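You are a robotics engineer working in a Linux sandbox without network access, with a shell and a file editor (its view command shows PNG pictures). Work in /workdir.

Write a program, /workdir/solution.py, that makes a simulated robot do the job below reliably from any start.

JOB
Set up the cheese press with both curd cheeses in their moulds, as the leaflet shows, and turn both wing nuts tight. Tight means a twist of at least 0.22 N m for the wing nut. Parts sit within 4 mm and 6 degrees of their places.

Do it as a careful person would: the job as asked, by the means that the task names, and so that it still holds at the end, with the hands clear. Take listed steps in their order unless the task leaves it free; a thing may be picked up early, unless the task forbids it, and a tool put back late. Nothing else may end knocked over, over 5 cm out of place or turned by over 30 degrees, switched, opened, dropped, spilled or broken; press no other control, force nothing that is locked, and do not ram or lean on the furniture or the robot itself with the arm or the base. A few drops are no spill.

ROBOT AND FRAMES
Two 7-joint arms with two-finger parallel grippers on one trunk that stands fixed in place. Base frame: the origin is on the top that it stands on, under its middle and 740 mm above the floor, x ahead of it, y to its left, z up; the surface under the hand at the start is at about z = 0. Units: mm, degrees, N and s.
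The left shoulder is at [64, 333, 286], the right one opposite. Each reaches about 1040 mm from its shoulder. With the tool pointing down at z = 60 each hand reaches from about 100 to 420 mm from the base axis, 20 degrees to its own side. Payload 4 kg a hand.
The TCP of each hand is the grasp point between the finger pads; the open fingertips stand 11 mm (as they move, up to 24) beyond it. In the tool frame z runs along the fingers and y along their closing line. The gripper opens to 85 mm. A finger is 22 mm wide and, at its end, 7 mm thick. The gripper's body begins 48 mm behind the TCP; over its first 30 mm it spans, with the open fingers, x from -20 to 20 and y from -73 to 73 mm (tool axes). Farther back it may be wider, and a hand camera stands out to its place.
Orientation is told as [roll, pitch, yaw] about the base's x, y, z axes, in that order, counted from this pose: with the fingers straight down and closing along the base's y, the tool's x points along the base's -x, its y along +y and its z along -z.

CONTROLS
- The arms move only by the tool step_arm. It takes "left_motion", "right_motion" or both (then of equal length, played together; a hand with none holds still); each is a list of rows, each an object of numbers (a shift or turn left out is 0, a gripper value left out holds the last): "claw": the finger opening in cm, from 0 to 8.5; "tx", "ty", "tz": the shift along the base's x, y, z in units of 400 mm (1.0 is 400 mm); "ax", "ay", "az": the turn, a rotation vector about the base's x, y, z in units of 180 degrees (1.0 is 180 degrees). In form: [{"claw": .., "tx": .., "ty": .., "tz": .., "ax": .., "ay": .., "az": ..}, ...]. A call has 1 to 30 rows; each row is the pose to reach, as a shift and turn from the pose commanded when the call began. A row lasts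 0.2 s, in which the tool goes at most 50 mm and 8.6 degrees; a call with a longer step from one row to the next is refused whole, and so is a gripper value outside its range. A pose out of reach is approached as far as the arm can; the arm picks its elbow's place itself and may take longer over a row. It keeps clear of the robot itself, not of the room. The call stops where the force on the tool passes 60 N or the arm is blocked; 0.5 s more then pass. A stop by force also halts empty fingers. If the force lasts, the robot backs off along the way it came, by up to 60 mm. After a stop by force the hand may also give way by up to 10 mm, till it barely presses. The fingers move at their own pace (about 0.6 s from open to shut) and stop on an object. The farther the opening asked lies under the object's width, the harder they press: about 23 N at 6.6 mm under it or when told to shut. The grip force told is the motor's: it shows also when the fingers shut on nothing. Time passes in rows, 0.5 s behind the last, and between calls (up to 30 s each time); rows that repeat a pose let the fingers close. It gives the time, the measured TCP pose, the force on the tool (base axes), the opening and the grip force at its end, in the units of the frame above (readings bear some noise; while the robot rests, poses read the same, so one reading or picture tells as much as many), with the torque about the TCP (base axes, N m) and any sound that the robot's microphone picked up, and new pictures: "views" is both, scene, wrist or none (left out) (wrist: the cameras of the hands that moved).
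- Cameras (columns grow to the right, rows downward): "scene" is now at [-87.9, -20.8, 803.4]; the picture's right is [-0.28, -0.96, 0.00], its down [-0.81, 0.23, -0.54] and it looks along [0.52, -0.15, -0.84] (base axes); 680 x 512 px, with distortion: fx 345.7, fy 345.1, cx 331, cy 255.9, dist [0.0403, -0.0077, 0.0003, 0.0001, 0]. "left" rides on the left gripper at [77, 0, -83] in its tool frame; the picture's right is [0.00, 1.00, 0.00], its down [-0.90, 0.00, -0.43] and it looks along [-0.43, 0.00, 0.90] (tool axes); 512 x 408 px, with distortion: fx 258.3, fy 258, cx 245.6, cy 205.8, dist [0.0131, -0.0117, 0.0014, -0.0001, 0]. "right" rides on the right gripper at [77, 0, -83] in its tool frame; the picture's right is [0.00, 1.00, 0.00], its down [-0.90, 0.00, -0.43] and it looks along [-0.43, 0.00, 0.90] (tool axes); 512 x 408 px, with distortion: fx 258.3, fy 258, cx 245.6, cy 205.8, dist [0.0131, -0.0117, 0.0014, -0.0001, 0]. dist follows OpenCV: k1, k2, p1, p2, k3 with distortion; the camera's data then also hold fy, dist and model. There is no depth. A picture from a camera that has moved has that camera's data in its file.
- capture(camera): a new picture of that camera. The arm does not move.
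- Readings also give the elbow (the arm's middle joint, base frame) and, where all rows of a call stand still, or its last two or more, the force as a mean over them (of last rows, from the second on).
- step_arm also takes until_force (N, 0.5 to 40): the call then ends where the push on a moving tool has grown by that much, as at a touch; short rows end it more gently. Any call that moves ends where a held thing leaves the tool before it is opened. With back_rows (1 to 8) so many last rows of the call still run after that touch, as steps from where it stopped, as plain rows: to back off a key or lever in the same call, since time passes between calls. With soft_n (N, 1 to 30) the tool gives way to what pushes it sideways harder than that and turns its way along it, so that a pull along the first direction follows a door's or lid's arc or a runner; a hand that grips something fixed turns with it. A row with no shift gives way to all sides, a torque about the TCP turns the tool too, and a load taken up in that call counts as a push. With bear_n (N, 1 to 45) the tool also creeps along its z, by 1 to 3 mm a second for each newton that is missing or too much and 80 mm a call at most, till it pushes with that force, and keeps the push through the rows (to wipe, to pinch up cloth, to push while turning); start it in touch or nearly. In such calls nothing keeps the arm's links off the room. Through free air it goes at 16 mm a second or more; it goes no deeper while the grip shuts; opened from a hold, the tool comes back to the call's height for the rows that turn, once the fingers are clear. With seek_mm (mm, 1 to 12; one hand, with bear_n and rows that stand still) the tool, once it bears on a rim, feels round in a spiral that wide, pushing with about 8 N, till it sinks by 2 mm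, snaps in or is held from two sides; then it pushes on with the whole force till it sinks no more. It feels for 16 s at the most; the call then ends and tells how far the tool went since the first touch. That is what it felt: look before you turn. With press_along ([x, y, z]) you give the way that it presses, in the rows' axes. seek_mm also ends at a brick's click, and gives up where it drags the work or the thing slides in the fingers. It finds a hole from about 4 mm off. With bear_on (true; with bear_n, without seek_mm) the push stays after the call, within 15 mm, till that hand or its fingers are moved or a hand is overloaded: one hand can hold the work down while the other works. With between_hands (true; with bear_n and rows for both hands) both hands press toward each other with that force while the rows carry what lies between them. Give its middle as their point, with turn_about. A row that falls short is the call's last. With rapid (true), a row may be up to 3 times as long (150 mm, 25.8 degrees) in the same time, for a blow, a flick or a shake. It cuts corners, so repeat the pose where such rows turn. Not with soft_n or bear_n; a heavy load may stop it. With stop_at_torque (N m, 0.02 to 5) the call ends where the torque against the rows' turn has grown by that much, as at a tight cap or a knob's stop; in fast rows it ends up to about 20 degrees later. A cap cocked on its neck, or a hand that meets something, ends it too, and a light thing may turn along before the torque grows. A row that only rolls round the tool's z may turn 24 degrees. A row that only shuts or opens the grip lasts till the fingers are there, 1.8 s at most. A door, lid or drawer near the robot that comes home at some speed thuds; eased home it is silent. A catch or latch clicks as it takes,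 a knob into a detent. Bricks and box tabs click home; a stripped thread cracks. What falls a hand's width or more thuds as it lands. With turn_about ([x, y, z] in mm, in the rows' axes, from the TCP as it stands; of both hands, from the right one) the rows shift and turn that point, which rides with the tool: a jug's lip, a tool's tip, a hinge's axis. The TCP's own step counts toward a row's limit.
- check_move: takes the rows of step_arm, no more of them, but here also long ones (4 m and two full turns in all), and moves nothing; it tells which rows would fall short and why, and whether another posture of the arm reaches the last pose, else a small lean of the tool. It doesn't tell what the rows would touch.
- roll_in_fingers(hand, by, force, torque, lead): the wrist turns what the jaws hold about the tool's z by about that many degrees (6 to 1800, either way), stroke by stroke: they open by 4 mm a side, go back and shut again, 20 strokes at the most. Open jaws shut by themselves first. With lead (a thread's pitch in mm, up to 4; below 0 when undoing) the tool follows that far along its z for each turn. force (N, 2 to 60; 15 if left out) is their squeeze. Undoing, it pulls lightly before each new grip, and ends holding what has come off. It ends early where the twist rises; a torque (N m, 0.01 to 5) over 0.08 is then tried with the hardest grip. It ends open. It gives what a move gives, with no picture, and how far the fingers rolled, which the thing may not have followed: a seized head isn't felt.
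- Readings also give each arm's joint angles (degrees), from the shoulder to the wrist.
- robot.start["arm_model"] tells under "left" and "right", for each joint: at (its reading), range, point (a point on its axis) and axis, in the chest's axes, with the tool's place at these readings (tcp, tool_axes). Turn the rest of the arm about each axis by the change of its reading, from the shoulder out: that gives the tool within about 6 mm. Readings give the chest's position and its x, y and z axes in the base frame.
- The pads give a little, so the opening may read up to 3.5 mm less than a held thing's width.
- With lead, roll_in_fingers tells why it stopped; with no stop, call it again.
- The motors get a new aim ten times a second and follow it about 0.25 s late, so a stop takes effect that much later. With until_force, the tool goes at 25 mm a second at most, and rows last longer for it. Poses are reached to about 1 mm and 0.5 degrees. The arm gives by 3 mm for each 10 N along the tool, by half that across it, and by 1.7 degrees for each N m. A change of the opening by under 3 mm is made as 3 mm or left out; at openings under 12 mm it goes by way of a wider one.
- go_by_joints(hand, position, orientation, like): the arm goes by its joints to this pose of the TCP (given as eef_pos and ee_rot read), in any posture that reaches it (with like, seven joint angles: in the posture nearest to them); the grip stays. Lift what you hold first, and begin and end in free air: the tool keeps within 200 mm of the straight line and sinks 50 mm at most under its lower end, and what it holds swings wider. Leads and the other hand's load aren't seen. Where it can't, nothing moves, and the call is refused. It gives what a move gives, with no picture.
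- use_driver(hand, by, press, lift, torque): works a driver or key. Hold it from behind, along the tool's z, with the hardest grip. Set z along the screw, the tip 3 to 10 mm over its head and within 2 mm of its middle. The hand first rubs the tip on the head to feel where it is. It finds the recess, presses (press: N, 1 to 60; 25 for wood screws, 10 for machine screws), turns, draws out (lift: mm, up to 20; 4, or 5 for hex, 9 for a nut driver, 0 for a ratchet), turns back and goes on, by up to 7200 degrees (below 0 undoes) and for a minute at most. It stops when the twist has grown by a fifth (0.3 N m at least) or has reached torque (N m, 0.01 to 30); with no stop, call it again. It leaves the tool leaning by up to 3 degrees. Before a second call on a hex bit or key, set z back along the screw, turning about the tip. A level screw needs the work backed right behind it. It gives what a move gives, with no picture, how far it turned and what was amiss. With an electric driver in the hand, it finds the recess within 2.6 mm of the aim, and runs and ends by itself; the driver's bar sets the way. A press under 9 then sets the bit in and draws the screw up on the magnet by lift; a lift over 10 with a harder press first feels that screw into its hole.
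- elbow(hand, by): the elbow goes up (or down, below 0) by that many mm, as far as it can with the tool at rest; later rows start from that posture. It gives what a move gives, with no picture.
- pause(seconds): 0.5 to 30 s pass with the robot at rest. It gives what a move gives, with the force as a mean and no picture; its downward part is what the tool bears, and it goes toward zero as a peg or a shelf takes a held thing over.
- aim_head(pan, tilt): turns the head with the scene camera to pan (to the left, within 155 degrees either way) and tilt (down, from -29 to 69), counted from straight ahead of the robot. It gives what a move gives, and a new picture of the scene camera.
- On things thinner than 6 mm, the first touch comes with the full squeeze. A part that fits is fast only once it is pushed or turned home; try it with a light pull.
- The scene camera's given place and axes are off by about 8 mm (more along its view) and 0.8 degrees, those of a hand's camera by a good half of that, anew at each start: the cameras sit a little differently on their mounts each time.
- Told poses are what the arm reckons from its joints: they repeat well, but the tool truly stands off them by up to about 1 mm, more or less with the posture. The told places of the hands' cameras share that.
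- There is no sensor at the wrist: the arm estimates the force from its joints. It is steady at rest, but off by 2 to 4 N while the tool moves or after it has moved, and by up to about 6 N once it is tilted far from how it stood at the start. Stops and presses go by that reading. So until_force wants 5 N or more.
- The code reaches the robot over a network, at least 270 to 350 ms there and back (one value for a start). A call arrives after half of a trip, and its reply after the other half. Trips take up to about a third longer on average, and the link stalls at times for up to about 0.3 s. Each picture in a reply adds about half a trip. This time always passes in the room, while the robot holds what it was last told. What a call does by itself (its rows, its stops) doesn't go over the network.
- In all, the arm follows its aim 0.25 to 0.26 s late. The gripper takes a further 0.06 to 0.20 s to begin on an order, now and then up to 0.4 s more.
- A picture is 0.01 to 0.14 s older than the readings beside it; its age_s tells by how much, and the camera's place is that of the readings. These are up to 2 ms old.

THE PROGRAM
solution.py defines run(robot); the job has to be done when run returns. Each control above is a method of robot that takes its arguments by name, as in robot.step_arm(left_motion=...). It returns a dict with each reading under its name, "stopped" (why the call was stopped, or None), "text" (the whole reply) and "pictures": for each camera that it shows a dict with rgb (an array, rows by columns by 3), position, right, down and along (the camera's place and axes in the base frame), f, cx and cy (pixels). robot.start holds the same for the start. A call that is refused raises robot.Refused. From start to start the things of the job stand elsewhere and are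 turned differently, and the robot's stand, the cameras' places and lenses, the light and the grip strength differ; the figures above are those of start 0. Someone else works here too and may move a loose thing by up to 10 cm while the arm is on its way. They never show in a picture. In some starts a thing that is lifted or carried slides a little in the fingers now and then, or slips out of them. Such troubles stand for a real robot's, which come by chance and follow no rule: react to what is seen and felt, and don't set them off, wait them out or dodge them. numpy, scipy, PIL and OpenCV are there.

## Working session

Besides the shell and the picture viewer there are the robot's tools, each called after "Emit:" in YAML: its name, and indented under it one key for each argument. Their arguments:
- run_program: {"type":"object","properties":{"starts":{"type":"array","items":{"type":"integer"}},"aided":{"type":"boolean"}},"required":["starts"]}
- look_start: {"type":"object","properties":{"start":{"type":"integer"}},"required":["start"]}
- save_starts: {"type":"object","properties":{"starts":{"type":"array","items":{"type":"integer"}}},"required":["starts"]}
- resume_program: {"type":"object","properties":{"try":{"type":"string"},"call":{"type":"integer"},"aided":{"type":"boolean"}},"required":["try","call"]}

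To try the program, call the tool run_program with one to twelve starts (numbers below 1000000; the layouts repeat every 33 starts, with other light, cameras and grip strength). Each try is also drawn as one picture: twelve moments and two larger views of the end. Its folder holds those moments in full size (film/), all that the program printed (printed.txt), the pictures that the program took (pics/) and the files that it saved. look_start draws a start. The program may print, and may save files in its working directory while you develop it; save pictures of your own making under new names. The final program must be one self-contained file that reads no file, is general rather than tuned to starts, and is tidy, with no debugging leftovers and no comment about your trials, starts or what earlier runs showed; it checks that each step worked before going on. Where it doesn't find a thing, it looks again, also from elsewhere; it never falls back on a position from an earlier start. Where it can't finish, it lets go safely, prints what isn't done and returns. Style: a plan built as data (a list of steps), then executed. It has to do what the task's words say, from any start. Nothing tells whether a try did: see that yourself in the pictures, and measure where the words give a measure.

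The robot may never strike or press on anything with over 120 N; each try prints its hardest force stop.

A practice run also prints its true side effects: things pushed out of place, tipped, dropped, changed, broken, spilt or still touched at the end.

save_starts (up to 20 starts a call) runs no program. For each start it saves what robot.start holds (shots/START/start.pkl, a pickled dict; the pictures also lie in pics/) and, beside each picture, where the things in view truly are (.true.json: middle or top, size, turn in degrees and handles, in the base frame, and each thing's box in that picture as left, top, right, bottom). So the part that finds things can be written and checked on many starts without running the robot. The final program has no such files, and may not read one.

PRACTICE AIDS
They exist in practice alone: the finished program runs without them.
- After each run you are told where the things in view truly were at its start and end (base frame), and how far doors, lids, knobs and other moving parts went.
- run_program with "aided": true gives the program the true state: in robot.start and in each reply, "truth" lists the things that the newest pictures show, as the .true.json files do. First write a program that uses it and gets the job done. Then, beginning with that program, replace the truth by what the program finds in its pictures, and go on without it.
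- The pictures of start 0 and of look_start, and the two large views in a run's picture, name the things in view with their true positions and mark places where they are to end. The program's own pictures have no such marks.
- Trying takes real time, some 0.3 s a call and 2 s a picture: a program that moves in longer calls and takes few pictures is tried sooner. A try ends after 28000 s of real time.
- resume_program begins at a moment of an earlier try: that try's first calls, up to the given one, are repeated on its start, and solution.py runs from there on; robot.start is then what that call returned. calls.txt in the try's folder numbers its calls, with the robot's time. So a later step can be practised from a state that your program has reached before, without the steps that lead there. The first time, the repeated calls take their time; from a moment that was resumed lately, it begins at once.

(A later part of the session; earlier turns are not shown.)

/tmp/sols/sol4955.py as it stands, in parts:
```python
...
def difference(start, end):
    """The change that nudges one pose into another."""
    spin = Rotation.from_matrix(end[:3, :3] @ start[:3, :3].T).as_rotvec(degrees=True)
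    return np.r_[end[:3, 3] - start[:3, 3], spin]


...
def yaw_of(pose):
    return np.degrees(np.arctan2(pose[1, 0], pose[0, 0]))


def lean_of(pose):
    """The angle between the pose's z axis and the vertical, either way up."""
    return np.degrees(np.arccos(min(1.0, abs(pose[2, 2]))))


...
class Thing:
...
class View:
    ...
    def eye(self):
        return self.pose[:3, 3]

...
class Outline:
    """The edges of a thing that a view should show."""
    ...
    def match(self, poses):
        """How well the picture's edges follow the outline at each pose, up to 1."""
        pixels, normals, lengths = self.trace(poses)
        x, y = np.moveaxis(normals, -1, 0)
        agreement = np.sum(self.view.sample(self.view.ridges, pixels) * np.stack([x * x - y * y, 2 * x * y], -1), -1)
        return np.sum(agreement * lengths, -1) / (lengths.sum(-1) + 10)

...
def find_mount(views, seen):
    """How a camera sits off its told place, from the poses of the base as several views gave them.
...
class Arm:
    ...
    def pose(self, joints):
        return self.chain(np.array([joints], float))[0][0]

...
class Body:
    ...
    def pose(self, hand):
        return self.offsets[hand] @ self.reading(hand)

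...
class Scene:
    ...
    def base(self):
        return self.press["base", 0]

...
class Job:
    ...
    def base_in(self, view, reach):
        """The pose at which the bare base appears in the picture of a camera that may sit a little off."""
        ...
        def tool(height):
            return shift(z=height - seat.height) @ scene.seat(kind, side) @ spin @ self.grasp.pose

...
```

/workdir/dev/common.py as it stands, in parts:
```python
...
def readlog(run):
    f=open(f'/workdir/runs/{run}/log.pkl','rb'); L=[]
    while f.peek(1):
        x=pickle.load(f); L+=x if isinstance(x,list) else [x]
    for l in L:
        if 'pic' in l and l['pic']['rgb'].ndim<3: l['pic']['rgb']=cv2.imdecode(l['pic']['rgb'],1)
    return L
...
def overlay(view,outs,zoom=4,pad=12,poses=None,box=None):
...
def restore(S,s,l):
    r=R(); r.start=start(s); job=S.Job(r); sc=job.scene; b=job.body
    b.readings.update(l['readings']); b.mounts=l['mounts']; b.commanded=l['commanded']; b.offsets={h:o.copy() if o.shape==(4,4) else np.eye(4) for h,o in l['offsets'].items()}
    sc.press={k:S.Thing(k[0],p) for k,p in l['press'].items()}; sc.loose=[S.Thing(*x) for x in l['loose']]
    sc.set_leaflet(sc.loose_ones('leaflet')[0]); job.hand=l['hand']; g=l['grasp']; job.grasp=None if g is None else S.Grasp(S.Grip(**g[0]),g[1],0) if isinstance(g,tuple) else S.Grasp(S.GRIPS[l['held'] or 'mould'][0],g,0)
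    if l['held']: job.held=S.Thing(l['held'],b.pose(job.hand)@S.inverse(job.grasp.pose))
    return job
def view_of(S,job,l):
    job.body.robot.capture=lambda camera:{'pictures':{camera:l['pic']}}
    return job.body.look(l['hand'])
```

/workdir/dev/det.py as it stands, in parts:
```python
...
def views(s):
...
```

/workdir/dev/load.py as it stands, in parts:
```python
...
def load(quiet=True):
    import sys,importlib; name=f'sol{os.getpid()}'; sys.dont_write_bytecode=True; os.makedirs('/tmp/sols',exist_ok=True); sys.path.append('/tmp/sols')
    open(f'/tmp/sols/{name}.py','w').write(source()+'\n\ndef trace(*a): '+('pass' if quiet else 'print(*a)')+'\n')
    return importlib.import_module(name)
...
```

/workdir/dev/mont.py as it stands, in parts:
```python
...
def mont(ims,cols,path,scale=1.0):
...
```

View /workdir/v/c9.png

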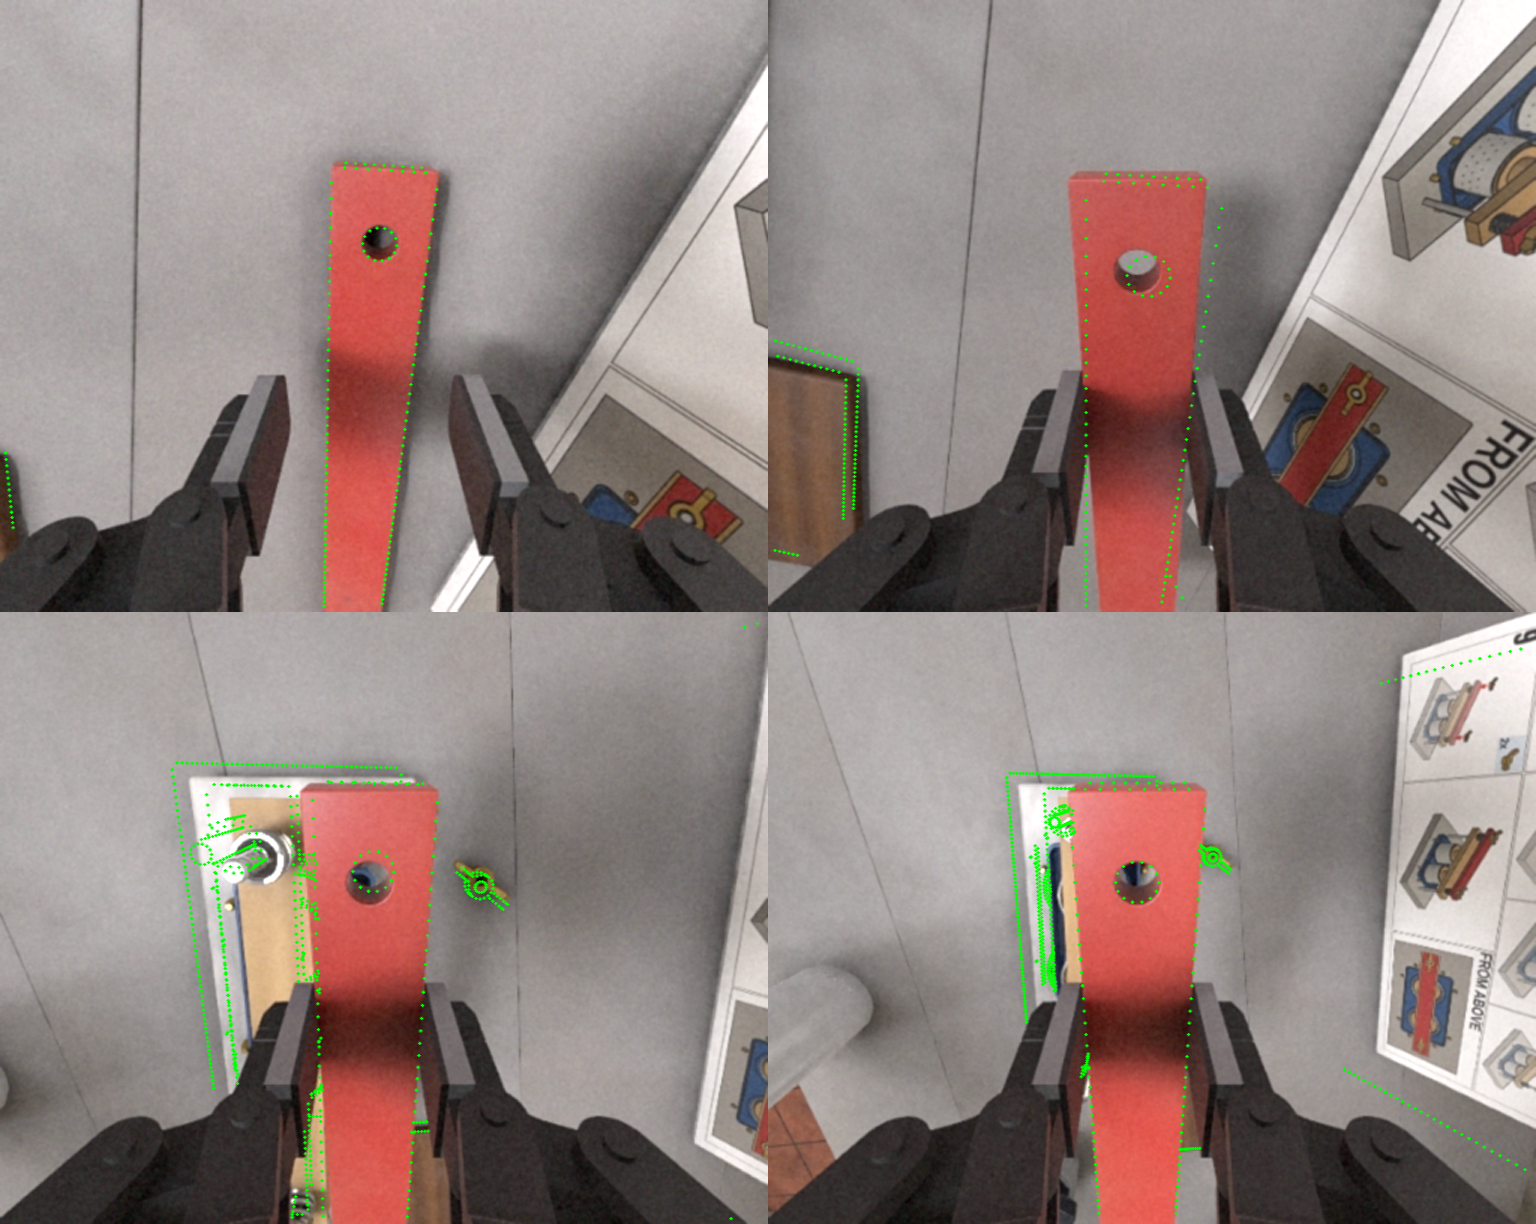

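```bash
cd /workdir/dev; cat > c10.py <<'E'
import sys,time; from common import *; import load; S=load.load(); from mont import mont
np.set_printoptions(precision=2,suppress=True,linewidth=200)
run=sys.argv[1]; s=int(run.split('start')[1]); L=readlog(run); ims=[]; views=[]; seen=[]
for i in range(4,8):
    l=L[i]; job=restore(S,s,l); v=view_of(S,job,l); sc=job.scene
    p0=sc.base.pose.copy(); pose=job.base_in(v,16 if seen else 40); views.append(v); seen.append(pose)
    o=S.Outline(v,S.Thing('base',pose),sc.loose)
    print(i,l['hand'],S.difference(p0,pose),o.match(pose),o.share,[t['centre'] for t in l['truth'] if 'base' in t['name']],v.tool[:3,3],S.lean_of(v.tool))
    ims.append(overlay(v,[o],zoom=1.5,box=(0,0,512,408)))
m,b,mm=S.find_mount(views,seen); print(S.difference(np.eye(4),m),mm,b[:3,3],S.yaw_of(b))
mont(ims,2,'/workdir/v/c9.png')
E
python3 c10.py 014_start5; grep -h calibrated ../runs/01[34]*/trace.txt
```

```text
4 right [-7.65 -1.38  5.27 -0.67  0.9   0.39] 0.5404669419989201 1.0 [[333.0, 143.0, 80.0]] [309.1  169.4  224.75] 0.03995008591528769
5 right [ 3.8   6.82 15.23  0.01  0.19  0.01] 0.7721622285564231 1.0 [[333.0, 143.0, 80.0]] [291.16 144.8  284.67] 0.15092114179713328
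6 right [ 6.41  5.68 -2.69  0.97 -0.14 -0.21] 0.46034380543181924 1.0 [[333.0, 143.0, 80.0]] [363.2  133.25 224.85] 0.043035470237055826
7 right [  0.18 -15.48  14.8   -0.02  -0.01   0.31] 0.830735077100298 1.0 [[333.0, 143.0, 80.0]] [373.35 152.49 284.52] 0.16557538441674313
[-5.57 -3.61 16.32 -0.9   1.99 -4.86] [np.float64(0.5084438601650748), np.float64(0.6977394142786697), np.float64(0.45745728010267095), np.float64(0.7932293348109053)] [334.62 143.51   0.  ] -137.77222923056556
30 calibrated left [ 4.14 -4.51 -0.44  0.01 -0.13  0.2 ] [0.79 0.85 0.82 0.85]
81 calibrated right [-1.93  0.32  4.64  0.33 -0.03 -0.05] [0.88 0.86 0.83 0.86]
30 calibrated left [ 0.51 -7.02  0.99 -0.45  0.33  0.07] [0.75 0.82 0.81 0.83]
83 calibrated right [ 2.94  8.21  1.98 -0.16  0.14  0.35] [0.82 0.83 0.81 0.83]
34 calibrated left [-0.13  3.86 -0.26 -0.3   0.09  0.21] [0.8  0.86 0.83 0.87]
89 calibrated right [ 5.42  2.36 -4.86 -0.71  0.    0.27] [0.83 0.84 0.83 0.84]
30 calibrated left [ 4.27 -4.55 -0.46  0.   -0.15  0.21] [0.79 0.85 0.82 0.86]
86 calibrated right [-2.13  0.32  4.64  0.34  0.   -0.08] [0.89 0.86 0.83 0.86]
38 calibrated left [-0.83  5.6  -4.53 -0.37 -0.33  0.07] [0.87 0.87 0.89 0.86]
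97 calibrated right [-0.58  2.22  3.97  0.23  0.52 -0.23] [0.83 0.83 0.88 0.82]
33 calibrated left [ 0.11  4.14 -0.53 -0.29  0.04  0.34] [0.81 0.86 0.82 0.87]
90 calibrated right [ 4.71  2.21 -4.97 -0.7   0.13  0.23] [0.84 0.84 0.85 0.85]
34 calibrated left [ 0.19  1.46 -0.82  0.38 -0.14 -0.03] [0.77 0.78 0.73 0.79]
97 calibrated right [-1.09  1.03 -8.28  0.07 -0.26  0.08] [0.81 0.82 0.83 0.8 ]
32 calibrated left [ 2.2  -5.07 -3.49 -0.17  0.05 -0.03] [0.79 0.8  0.87 0.85]
86 calibrated right [ 1.15  3.24 -8.21 -0.14  0.28  0.29] [0.76 0.8  0.84 0.77]
37 calibrated left [ 0.91 -2.36 -3.77 -0.59 -0.04  0.21] [0.83 0.85 0.85 0.86]
91 calibrated right [-4.38 -4.03 16.11 -0.78  1.41 -3.02] [0.62 0.72 0.56 0.8 ]
```

View /workdir/v/c9.png

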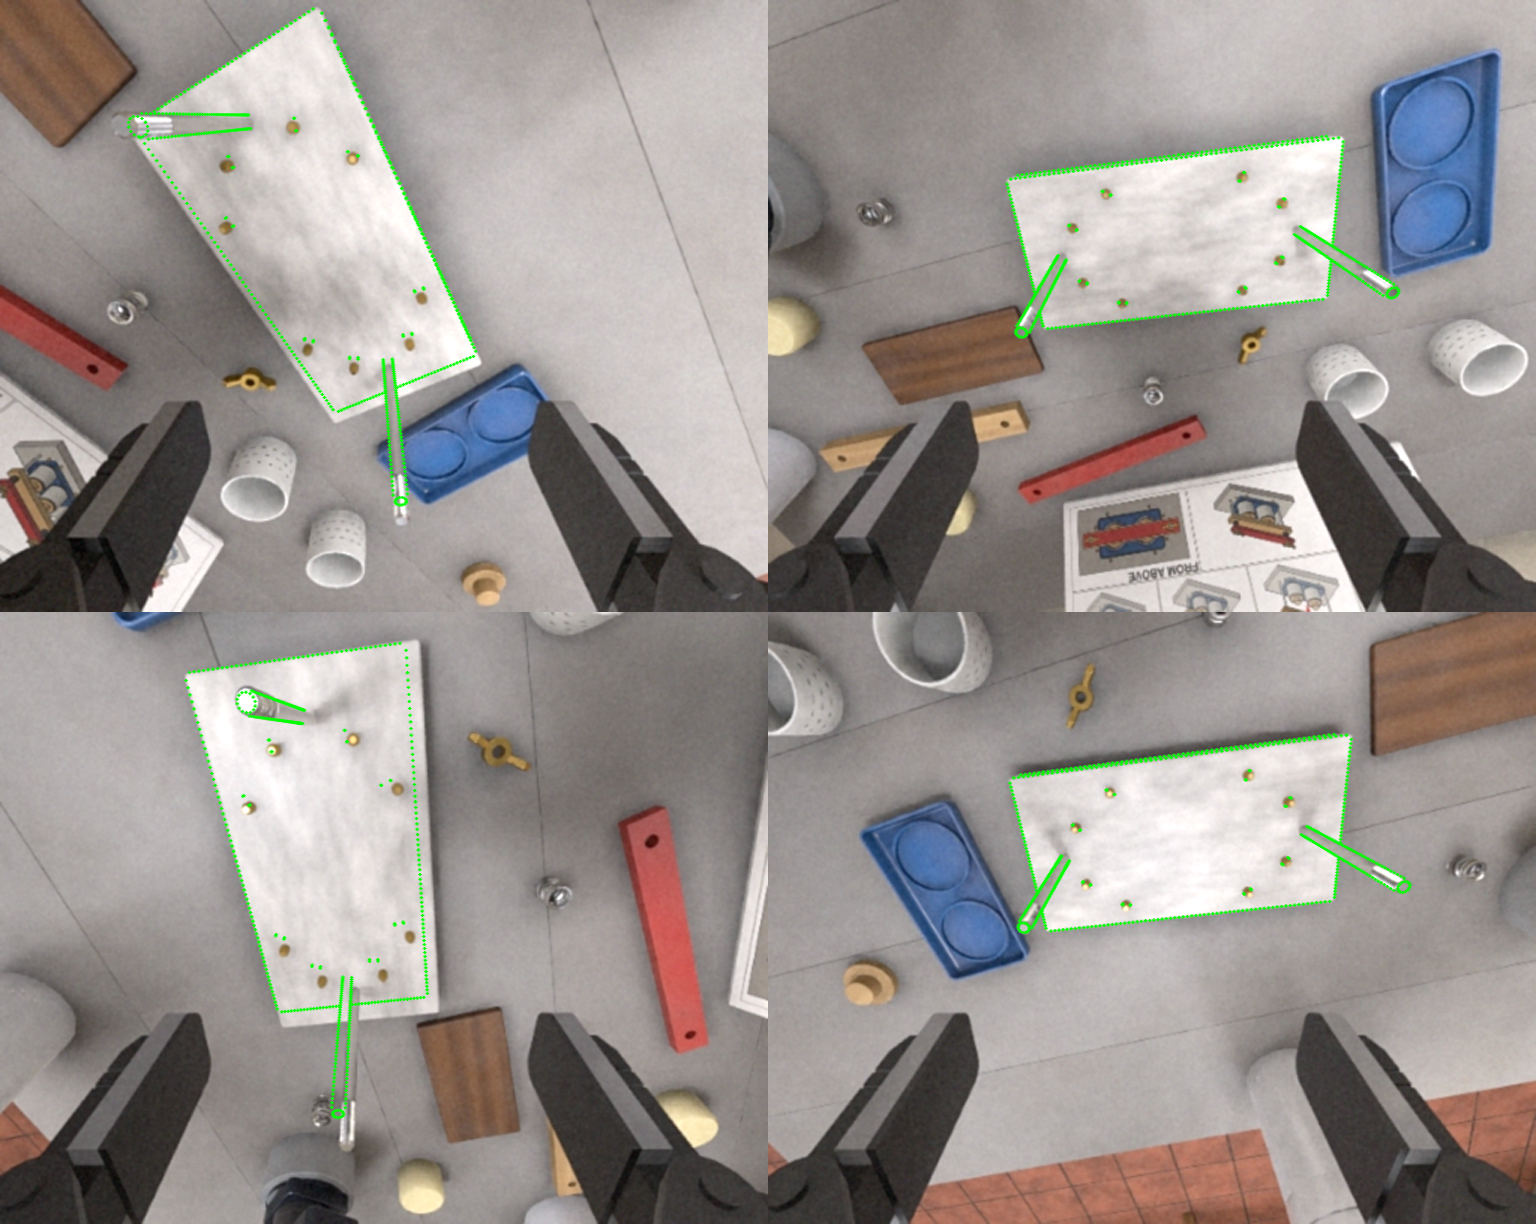

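```bash
cd /workdir; wc -l src/* dev/*.py
```

```text
   208 src/a_geometry.py
   204 src/b_parts.py
   309 src/c_vision.py
   146 src/d_arm.py
   238 src/e_motion.py
   164 src/f_scene.py
   564 src/g_job.py
    50 src/h_plan.py
    40 dev/ba0.py
    17 dev/c1.py
    11 dev/c10.py
     8 dev/c2.py
    16 dev/c3.py
    22 dev/c4.py
     9 dev/c5.py
    21 dev/c6.py
     8 dev/c7.py
    11 dev/c8.py
    12 dev/c9.py
    35 dev/cal.py
    33 dev/cam0.py
    25 dev/col.py
    58 dev/collect.py
    37 dev/common.py
    22 dev/det.py
    88 dev/dims.py
    14 dev/drift.py
    10 dev/ed.py
    21 dev/ev.py
    23 dev/explore_lib.py
    49 dev/kin0.py
    10 dev/load.py
     9 dev/mont.py
    20 dev/plan.py
    17 dev/r1.py
    24 dev/r2.py
    29 dev/r3.py
    20 dev/r4.py
    29 dev/servo.py
    34 dev/shim.py
     3 dev/t1.py
    18 dev/t2.py
    26 dev/t3.py
     7 dev/t4.py
    11 dev/t5.py
  2730 total
```

```bash
cd /workdir; cat src/a_geometry.py src/b_parts.py
```

```text
"""Set up a cheese press as its leaflet shows and turn both wing nuts tight.

Every part is found in the pictures, measured again from close by before it is
gripped, measured in the fingers, set into its place under force guard and
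checked there.  Lengths are in mm, angles in degrees, poses are 4 x 4 matrices.
"""
from dataclasses import dataclass, replace
from functools import cached_property, lru_cache
from itertools import product
from operator import itemgetter

import cv2
import numpy as np
from scipy import ndimage
from scipy.optimize import least_squares
from scipy.sparse.csgraph import dijkstra
from scipy.spatial.transform import Rotation

first = itemgetter(0)


class Trouble(Exception):
    """Something did not go as planned."""


# ------------------------------------------------------------------ poses

def shift(x=0.0, y=0.0, z=0.0):
    pose = np.eye(4)
    pose[:3, 3] = x, y, z
    return pose


def turn(x=0.0, y=0.0, z=0.0):
    """The turn by a rotation vector."""
    pose = np.eye(4)
    pose[:3, :3] = Rotation.from_rotvec([x, y, z], degrees=True).as_matrix()
    return pose


def flat(x, y, yaw=0.0, z=0.0):
    return shift(x, y, z) @ turn(z=yaw)


def inverse(pose):
    return np.linalg.inv(pose)


def carry(pose, points):
    return points @ pose[:3, :3].T + pose[:3, 3]


def nudged(pose, change):
    """The pose shifted and turned about its own origin, along the outer axes."""
    result = turn(*change[3:]) @ pose
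    result[:3, 3] = pose[:3, 3] + change[:3]
    return result


def difference(start, end):
    """The change that nudges one pose into another."""
    spin = Rotation.from_matrix(end[:3, :3] @ start[:3, :3].T).as_rotvec(degrees=True)
    return np.r_[end[:3, 3] - start[:3, 3], spin]


def length(vectors):
    return np.sqrt(np.sum(np.square(vectors), axis=-1))


def unit(vectors):
    return vectors / np.maximum(length(vectors), 1e-9)[..., None]


def yaw_of(pose):
    return np.degrees(np.arctan2(pose[1, 0], pose[0, 0]))


def lean_of(pose):
    """The angle between the pose's z axis and the vertical, either way up."""
    return np.degrees(np.arccos(min(1.0, abs(pose[2, 2]))))


def apart(one, another):
    """The level distance of two poses."""
    return length(one[:2, 3] - another[:2, 3])


@dataclass
class Area:
    """A rectangle on the table."""
    frame: np.ndarray
    xs: tuple
    ys: tuple

    def grid(self, step):
        xs, ys = np.meshgrid(np.arange(*self.xs, step), np.arange(*self.ys, step))
        return carry(self.frame, np.c_[xs.ravel(), ys.ravel(), np.zeros(xs.size)])


# ------------------------------------------------------------------ solids

class Solid:
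    """A block, or a cylinder along z that may have a bore, centred on `place`."""

    def __init__(self, half, place, is_round=False, bore=0.0):
        self.half, self.place = np.array(half, float), place
        self.is_round, self.bore = is_round, bore
        self.girth = np.linalg.norm(self.half)

    @cached_property
    def back(self):
        return inverse(self.place)

    def moved(self, pose):
        return Solid(self.half, pose @ self.place, self.is_round, self.bore)

    def distance(self, points):
        """Signed distance of points from the surface."""
        local = np.abs(carry(self.back, points))
        if self.is_round:
            radial = np.hypot(local[..., 0], local[..., 1])
            side = radial - self.half[0]
            if self.bore:
                side = np.maximum(side, self.bore - radial)
            beyond = np.stack([side, local[..., 2] - self.half[2]], -1)
        else:
            beyond = local - self.half
        return length(np.maximum(beyond, 0)) + np.minimum(beyond.max(-1), 0)

    def hides(self, points, eye, skin=0.7):
        """Whether the solid, less a thin skin, stands between the points and the eye."""
        start = carry(self.back, points)
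        way = carry(self.back, eye) - start
        way = np.where(np.abs(way) < 1e-9, 1e-9, way)
        half = np.maximum(self.half - skin, 0.05)
        near, far = (-half - start) / way, (half - start) / way
        enter = np.maximum(np.minimum(near, far).max(-1), 0)
        leave = np.minimum(np.maximum(near, far).min(-1), 1)
        if not self.is_round:
            return enter < leave

        def within(radius):
            square = np.sum(way[:, :2] ** 2, -1)
            middle = -np.sum(start[:, :2] * way[:, :2], -1) / square
            spread = middle ** 2 - (np.sum(start[:, :2] ** 2, -1) - radius ** 2) / square
            spread = np.sqrt(np.maximum(spread, 0))
            return middle - spread, middle + spread

        front, rear = within(half[0])
        enter, leave = np.maximum(enter, front), np.minimum(leave, rear)
        if not self.bore:
            return enter < leave
        front, rear = within(self.bore + skin)
        return (enter < leave) & ((enter < front) | (rear < leave))

    def skin(self, spacing):
        """Points spread over the surface."""
        def steps(half):
            return np.linspace(-half, half, int(np.ceil(2 * half / spacing)) + 1)

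        if self.is_round:
            radius = self.half[0]
            angles = np.linspace(0, 2 * np.pi, max(8, int(6.3 * radius / spacing)), endpoint=False)
            local = np.array([(radius * np.cos(a), radius * np.sin(a), z)
                              for a in angles for z in steps(self.half[2])])
        else:
            local = np.array(list(product(*map(steps, self.half))))
            local = local[(np.abs(local) > self.half - 1e-6).any(1)]
        return carry(self.place, local)


def block(xs, ys, zs, pose=None):
    low, high = np.sort([xs, ys, zs]).T
    place = shift(*(low + high) / 2)
    return Solid((high - low) / 2, place if pose is None else pose @ place)


def slab(long, wide, z0, z1):
    return block((-long / 2, long / 2), (-wide / 2, wide / 2), (z0, z1))


def disc(radius, z0, z1, x=0.0, y=0.0, bore=0.0):
    return Solid((radius, radius, (z1 - z0) / 2), shift(x, y, (z0 + z1) / 2), True, bore)


def along(start, end):
    """The pose midway between two points whose z axis runs through both."""
    start, end = np.asarray(start, float), np.asarray(end, float)
    place = shift(*(start + end) / 2)
    place[:3, :3] = Rotation.align_vectors([end - start], [[0, 0, 1]])[0].as_matrix()
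    return place


def rod(start, end, radius):
    return Solid((radius, radius, length(np.subtract(end, start)) / 2), along(start, end), True)


def clearance(points, radii, solids, enough=40.0):
    """For each set of spheres (sets, spheres, 3), its least distance from the solids."""
    least = np.full(len(points), float(enough))
    radii = np.broadcast_to(radii, points.shape[1:2])
    low, high = points.min(0) - radii[:, None], points.max(0) + radii[:, None]
    for solid in solids:
        centre, reach = solid.place[:3, 3], np.abs(solid.place[:3, :3]) @ solid.half + enough
        near = ((low < centre + reach) & (high > centre - reach)).all(1)
        if near.any():
            least = np.minimum(least, (solid.distance(points[:, near]) - radii[near]).min(1))
    return least


# ------------------------------------------------------------------ the parts

SLAB_TOP, POST_TOP, POST_SPAN, RING_SPAN = 22.0, 161.0, 102.0, 40.0
SIDES = (-1, 1)
PINS = [(a * x, b * y) for x, y in ((87.6, 25), (55, 49.6)) for a in SIDES for b in SIDES]
LEAFLET_FACE = shift(0, -86, 0) @ turn(x=58)

SOLIDS = {
    "base": [slab(270, 140, 0, SLAB_TOP)]
    + [disc(4, SLAB_TOP, POST_TOP, s * POST_SPAN) for s in SIDES]
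    + [disc(3.6, SLAB_TOP, 32, x, y) for x, y in PINS],
    "tray": [slab(164, 88, 0, 3)]
    + [block((-78, 78), (s * 41.3, s * 44), (0, 18)) for s in SIDES]
    + [block((s * 79.3, s * 82), (-40, 40), (0, 18)) for s in SIDES]
    + [disc(34, 3, 8.6, s * RING_SPAN, bore=31.3) for s in SIDES],
    "mould": [disc(30, 0, 48, bore=27.8), disc(29, 0, 4)],
    "cheese": [disc(25.2, 1, 31.5), disc(23.2, 0, 34)],
    "follower": [disc(25.8, 0, 10.8), disc(14, 10, 28)],
    "wooden bar": [slab(244, 34, 0, 16)],
    "spring": [disc(10, 0, 24, bore=7.5)],
    "red bar": [slab(244, 28, 0, 12)],
    "wing nut": [disc(8.7, 0, 11, bore=4)]
    + [block((s * x0, s * x1), (-2.3, 2.3), zs) for s in SIDES for x0, x1, zs in ((8, 16, (4, 13)), (16, 22, (8, 17)))],
    "board": [slab(170, 80, 0, 10)],
    "leaflet": [block((-210, 210), (0, 312), (-8, 0), LEAFLET_FACE), slab(420, 190, 0, 8)],
}


def strokes(*corners, spacing=3.0):
    """A line through the corners, cut into short pieces."""
    pieces = []
    for start, end in zip(corners, corners[1:]):
        points = np.linspace(start, end, int(np.ceil(length(np.subtract(end, start)) / spacing)) + 1)
        pieces.append(np.stack([points[:-1], points[1:]], 1))
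    return np.vstack(pieces)


def ring(radius, z, x=0.0, y=0.0):
    count = max(14, int(2.1 * radius))
    angles = np.linspace(0, 2 * np.pi, count + 1)
    points = np.c_[np.cos(angles), np.sin(angles), 0 * angles] * radius / np.cos(np.pi / count) + (x, y, z)
    return np.stack([points[:-1], points[1:]], 1)


def border(long, wide, z, corner=2.0):
    """The four sides of a level rectangle, without its corners."""
    x, y = long / 2, wide / 2
    return np.vstack([strokes((corner - x, s * y, z), (x - corner, s * y, z), spacing=4) for s in SIDES]
                     + [strokes((s * x, corner - y, z), (s * x, y - corner, z)) for s in SIDES])


WING = np.array([(9, 0, 11.4), (18.2, 0, 17.4), (22.8, 0, 14.9)])
EDGES = {
    "base": [border(269.2, 139, 22.2), border(270, 140, 0)] + [ring(3.05, 160.6, s * POST_SPAN) for s in SIDES],
    "tray": [border(163.2, 87.2, 17.7, 8), border(158.6, 82.6, 17.7, 8), border(164, 87, 0, 8)]
    + [ring(radius, 8.6, s * RING_SPAN) for s in SIDES for radius in (34, 31.3)],
    "mould": [ring(30, 48), ring(27.8, 48), ring(29.7, 0), ring(27.8, 4)],
    "cheese": [ring(23.15, 33.8), ring(24.7, 0)],
    "follower": [ring(25.4, 0), ring(25.75, 10.7), ring(13.85, 28.2)],
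    "wooden bar": [border(244, 34, 15.7), border(244, 34, 0)] + [ring(4.85, 15.7, s * POST_SPAN) for s in SIDES],
    "spring": [ring(9.75, 24), ring(7.6, 24)],
    "red bar": [border(244, 28, 11.6), border(244, 28.4, 0)] + [ring(4.85, 11.6, s * POST_SPAN) for s in SIDES],
    "wing nut": [ring(8.6, 10.8), ring(3.95, 10.8), ring(8.6, 0)]
    + [strokes(*WING * (s, 1, 1) + (0, 2.25 * t, 0)) for s in SIDES for t in SIDES],
    "board": [border(170, 80, 10), border(170, 80, 0)],
    "leaflet": [carry(LEAFLET_FACE @ shift(y=153), border(420, 306, 0))[::2]],
}
FLANKS = {
    "base": [(3.9, 24, 158, s * POST_SPAN, 0) for s in SIDES] + [(3.6, 23, 28, x, y) for x, y in PINS],
    "mould": [(30.1, 0, 48, 0, 0)],
    "cheese": [(25.5, 3, 31, 0, 0)],
    "follower": [(25.8, 0, 10, 0, 0), (13.9, 11, 27, 0, 0)],
    "spring": [(9.8, 0, 23, 0, 0)],
    "wing nut": [(8.6, 0, 10, 0, 0)],
}


def edges_of(kind, eye):
    """The sharp edges of a part, and the flanks of its cylinders as seen from the eye."""
    edges = list(EDGES[kind])
    for radius, z0, z1, x, y in FLANKS.get(kind, ()):
        distance = np.hypot(eye[0] - x, eye[1] - y)
        if distance > radius:
            for angle in np.arctan2(eye[1] - y, eye[0] - x) + np.arccos(radius / distance) * np.array(SIDES):
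                foot = np.array([x + radius * np.cos(angle), y + radius * np.sin(angle), 0])
                edges.append(strokes(foot + (0, 0, z0), foot + (0, 0, z1)))
    return np.vstack(edges)


ANY_TURN, HALF_TURNS = tuple(range(0, 360, 15)), (0, 180)
ROUND, BARS = ("mould", "cheese", "follower", "spring"), ("wooden bar", "red bar")


@dataclass(frozen=True)
class Looks:
    """How a kind of thing is picked out in a picture."""
    count: int
    colour: tuple       # brightness, redness and yellowness against the table; None: grey and rich in edges
    face: tuple         # length, width and height of the face that shows it; no length: a disc
    hint: float = 0.25  # the least likeness of that face over its surroundings
    match: float = 0.45  # the least agreement of its outline with the picture


LOOKS = {
    "leaflet": Looks(1, (1.45, 0.0, 0.01), (420, 306, 0), 0.2, 0.55),
    "base": Looks(1, (1.55, 0.0, 0.0), (270, 140, 22), 0.25, 0.5),
    "board": Looks(1, (0.56, 0.33, 0.2), (170, 80, 10), 0.25, 0.58),
    "tray": Looks(1, (0.72, -0.35, -0.56), (164, 88, 10)),
    "wooden bar": Looks(1, (1.15, 0.24, 0.3), (244, 34, 14), 0.25, 0.58),
    "red bar": Looks(1, (0.8, 1.1, 0.02), (244, 28, 10), 0.25, 0.55),
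    "cheese": Looks(2, (1.7, 0.04, 0.24), (0, 50, 34)),
    "follower": Looks(2, (1.1, 0.24, 0.3), (0, 52, 14)),
    "mould": Looks(2, None, (0, 66, 40), 0.13, 0.5),
    "wing nut": Looks(2, (0.67, 0.22, 0.46), (0, 20, 9), 0.25, 0.32),
    "spring": Looks(2, None, (0, 22, 15), 0.28, 0.3),
}
SEARCH_ORDER = (("leaflet",), ("base",), ("board", "tray", "wooden bar", "red bar"), ("cheese", "follower"),
                ("mould", "wing nut"), ("spring",))


@dataclass(frozen=True)
class Grip:
    """A way for the fingers to take a kind of part."""
    width: float                # of the part between the pads
    asked: float                # the opening asked for; the smaller, the harder the squeeze
    tips: float                 # height of the fingertips over the part's foot
    spot: tuple = (0, 0, 0)     # where on the part they close, and how they are turned
    toll: float = 0.0           # how much less it is liked than the best one
    firm: bool = True           # whether it will do for setting the part into the press


BAR_SPOTS = (((-15, 0, 0), 0), ((-60, 0, 0), 3), ((55, 0, 0), 3))
GRIPS = {
    "tray": [Grip(2.7, 0, 6, (0, s * 42.6, 0)) for s in SIDES]
    + [Grip(2.7, 0, 6, (s * 80.6, 0, 90), 3, False) for s in SIDES],
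    "mould": [Grip(60, 55.5, 33)],
    "cheese": [Grip(51, 48.3, 21)],
    "follower": [Grip(28, 20, 16)],
    "wooden bar": [Grip(34, 20, 3, *spot) for spot in BAR_SPOTS],
    "spring": [Grip(20, 14.5, 10)],
    "red bar": [Grip(28, 14, 2.5, *spot) for spot in BAR_SPOTS],
    "wing nut": [Grip(17.4, 0, 2.5, (0, 0, yaw), abs(yaw) / 12) for yaw in (0, 20, -20)]
    + [Grip(45, 30, 7, (0, 0, 90 + yaw), 1 + abs(yaw) / 12, False) for yaw in (0, 15, -15)],
}


@dataclass(eq=False)
class Thing:
    kind: str
    pose: np.ndarray
    range: float = np.inf   # from how far it was last measured
    sure: bool = True       # whether a picture has shown it beyond doubt

    @property
    def solids(self):
        return [solid.moved(self.pose) for solid in SOLIDS[self.kind]]

    @property
    def skin(self):
        return carry(self.pose, part_skin(self.kind))

    def overlaps(self, another):
        """Whether both cannot be there."""
        return (length(centre_of(self) - centre_of(another)) < 12
                or clearance(self.skin[None], 0, another.solids, 1)[0] < -4.5 and "board" not in (self.kind, another.kind))


def solids_of(things):
    return [solid for thing in things for solid in thing.solids]


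@lru_cache(maxsize=None)
def part_skin(kind):
    return np.vstack([solid.skin(11) for solid in SOLIDS[kind]])


def height_of(kind):
    return part_skin(kind)[:, 2].max()


def centre_of(thing):
    return carry(thing.pose, np.array([0, 0, height_of(thing.kind) / 2]))


def resting(kind, place, tilt=0.0):
    """The pose of a part that is tilted about its middle and rests on a level pose."""
    pose = turn(y=tilt) @ shift(z=-height_of(kind) / 2)
    return place @ shift(z=-carry(pose, part_skin(kind))[:, 2].min()) @ pose


def bedded(cheese, things):
    """The pose in which a cheese rests where it is: on the table, on the board, or leaning on the board's edge."""
    middle = centre_of(cheese)
    for board in (thing for thing in things if thing.kind == "board"):
        local, (long, wide, high) = carry(inverse(board.pose), middle)[:2], board.solids[0].half
        x, y = local - np.clip(local, (-long, -wide), (long, wide))
        if np.hypot(x, y) < 1:
            return shift(*middle[:2], 2 * high)
        if np.hypot(x, y) < 25:
            away = yaw_of(board.pose) + np.degrees(np.arctan2(y, x))
            return resting("cheese", flat(*middle[:2], away), 27.5 - 0.63 * np.hypot(x, y))
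    return shift(*middle[:2])
```

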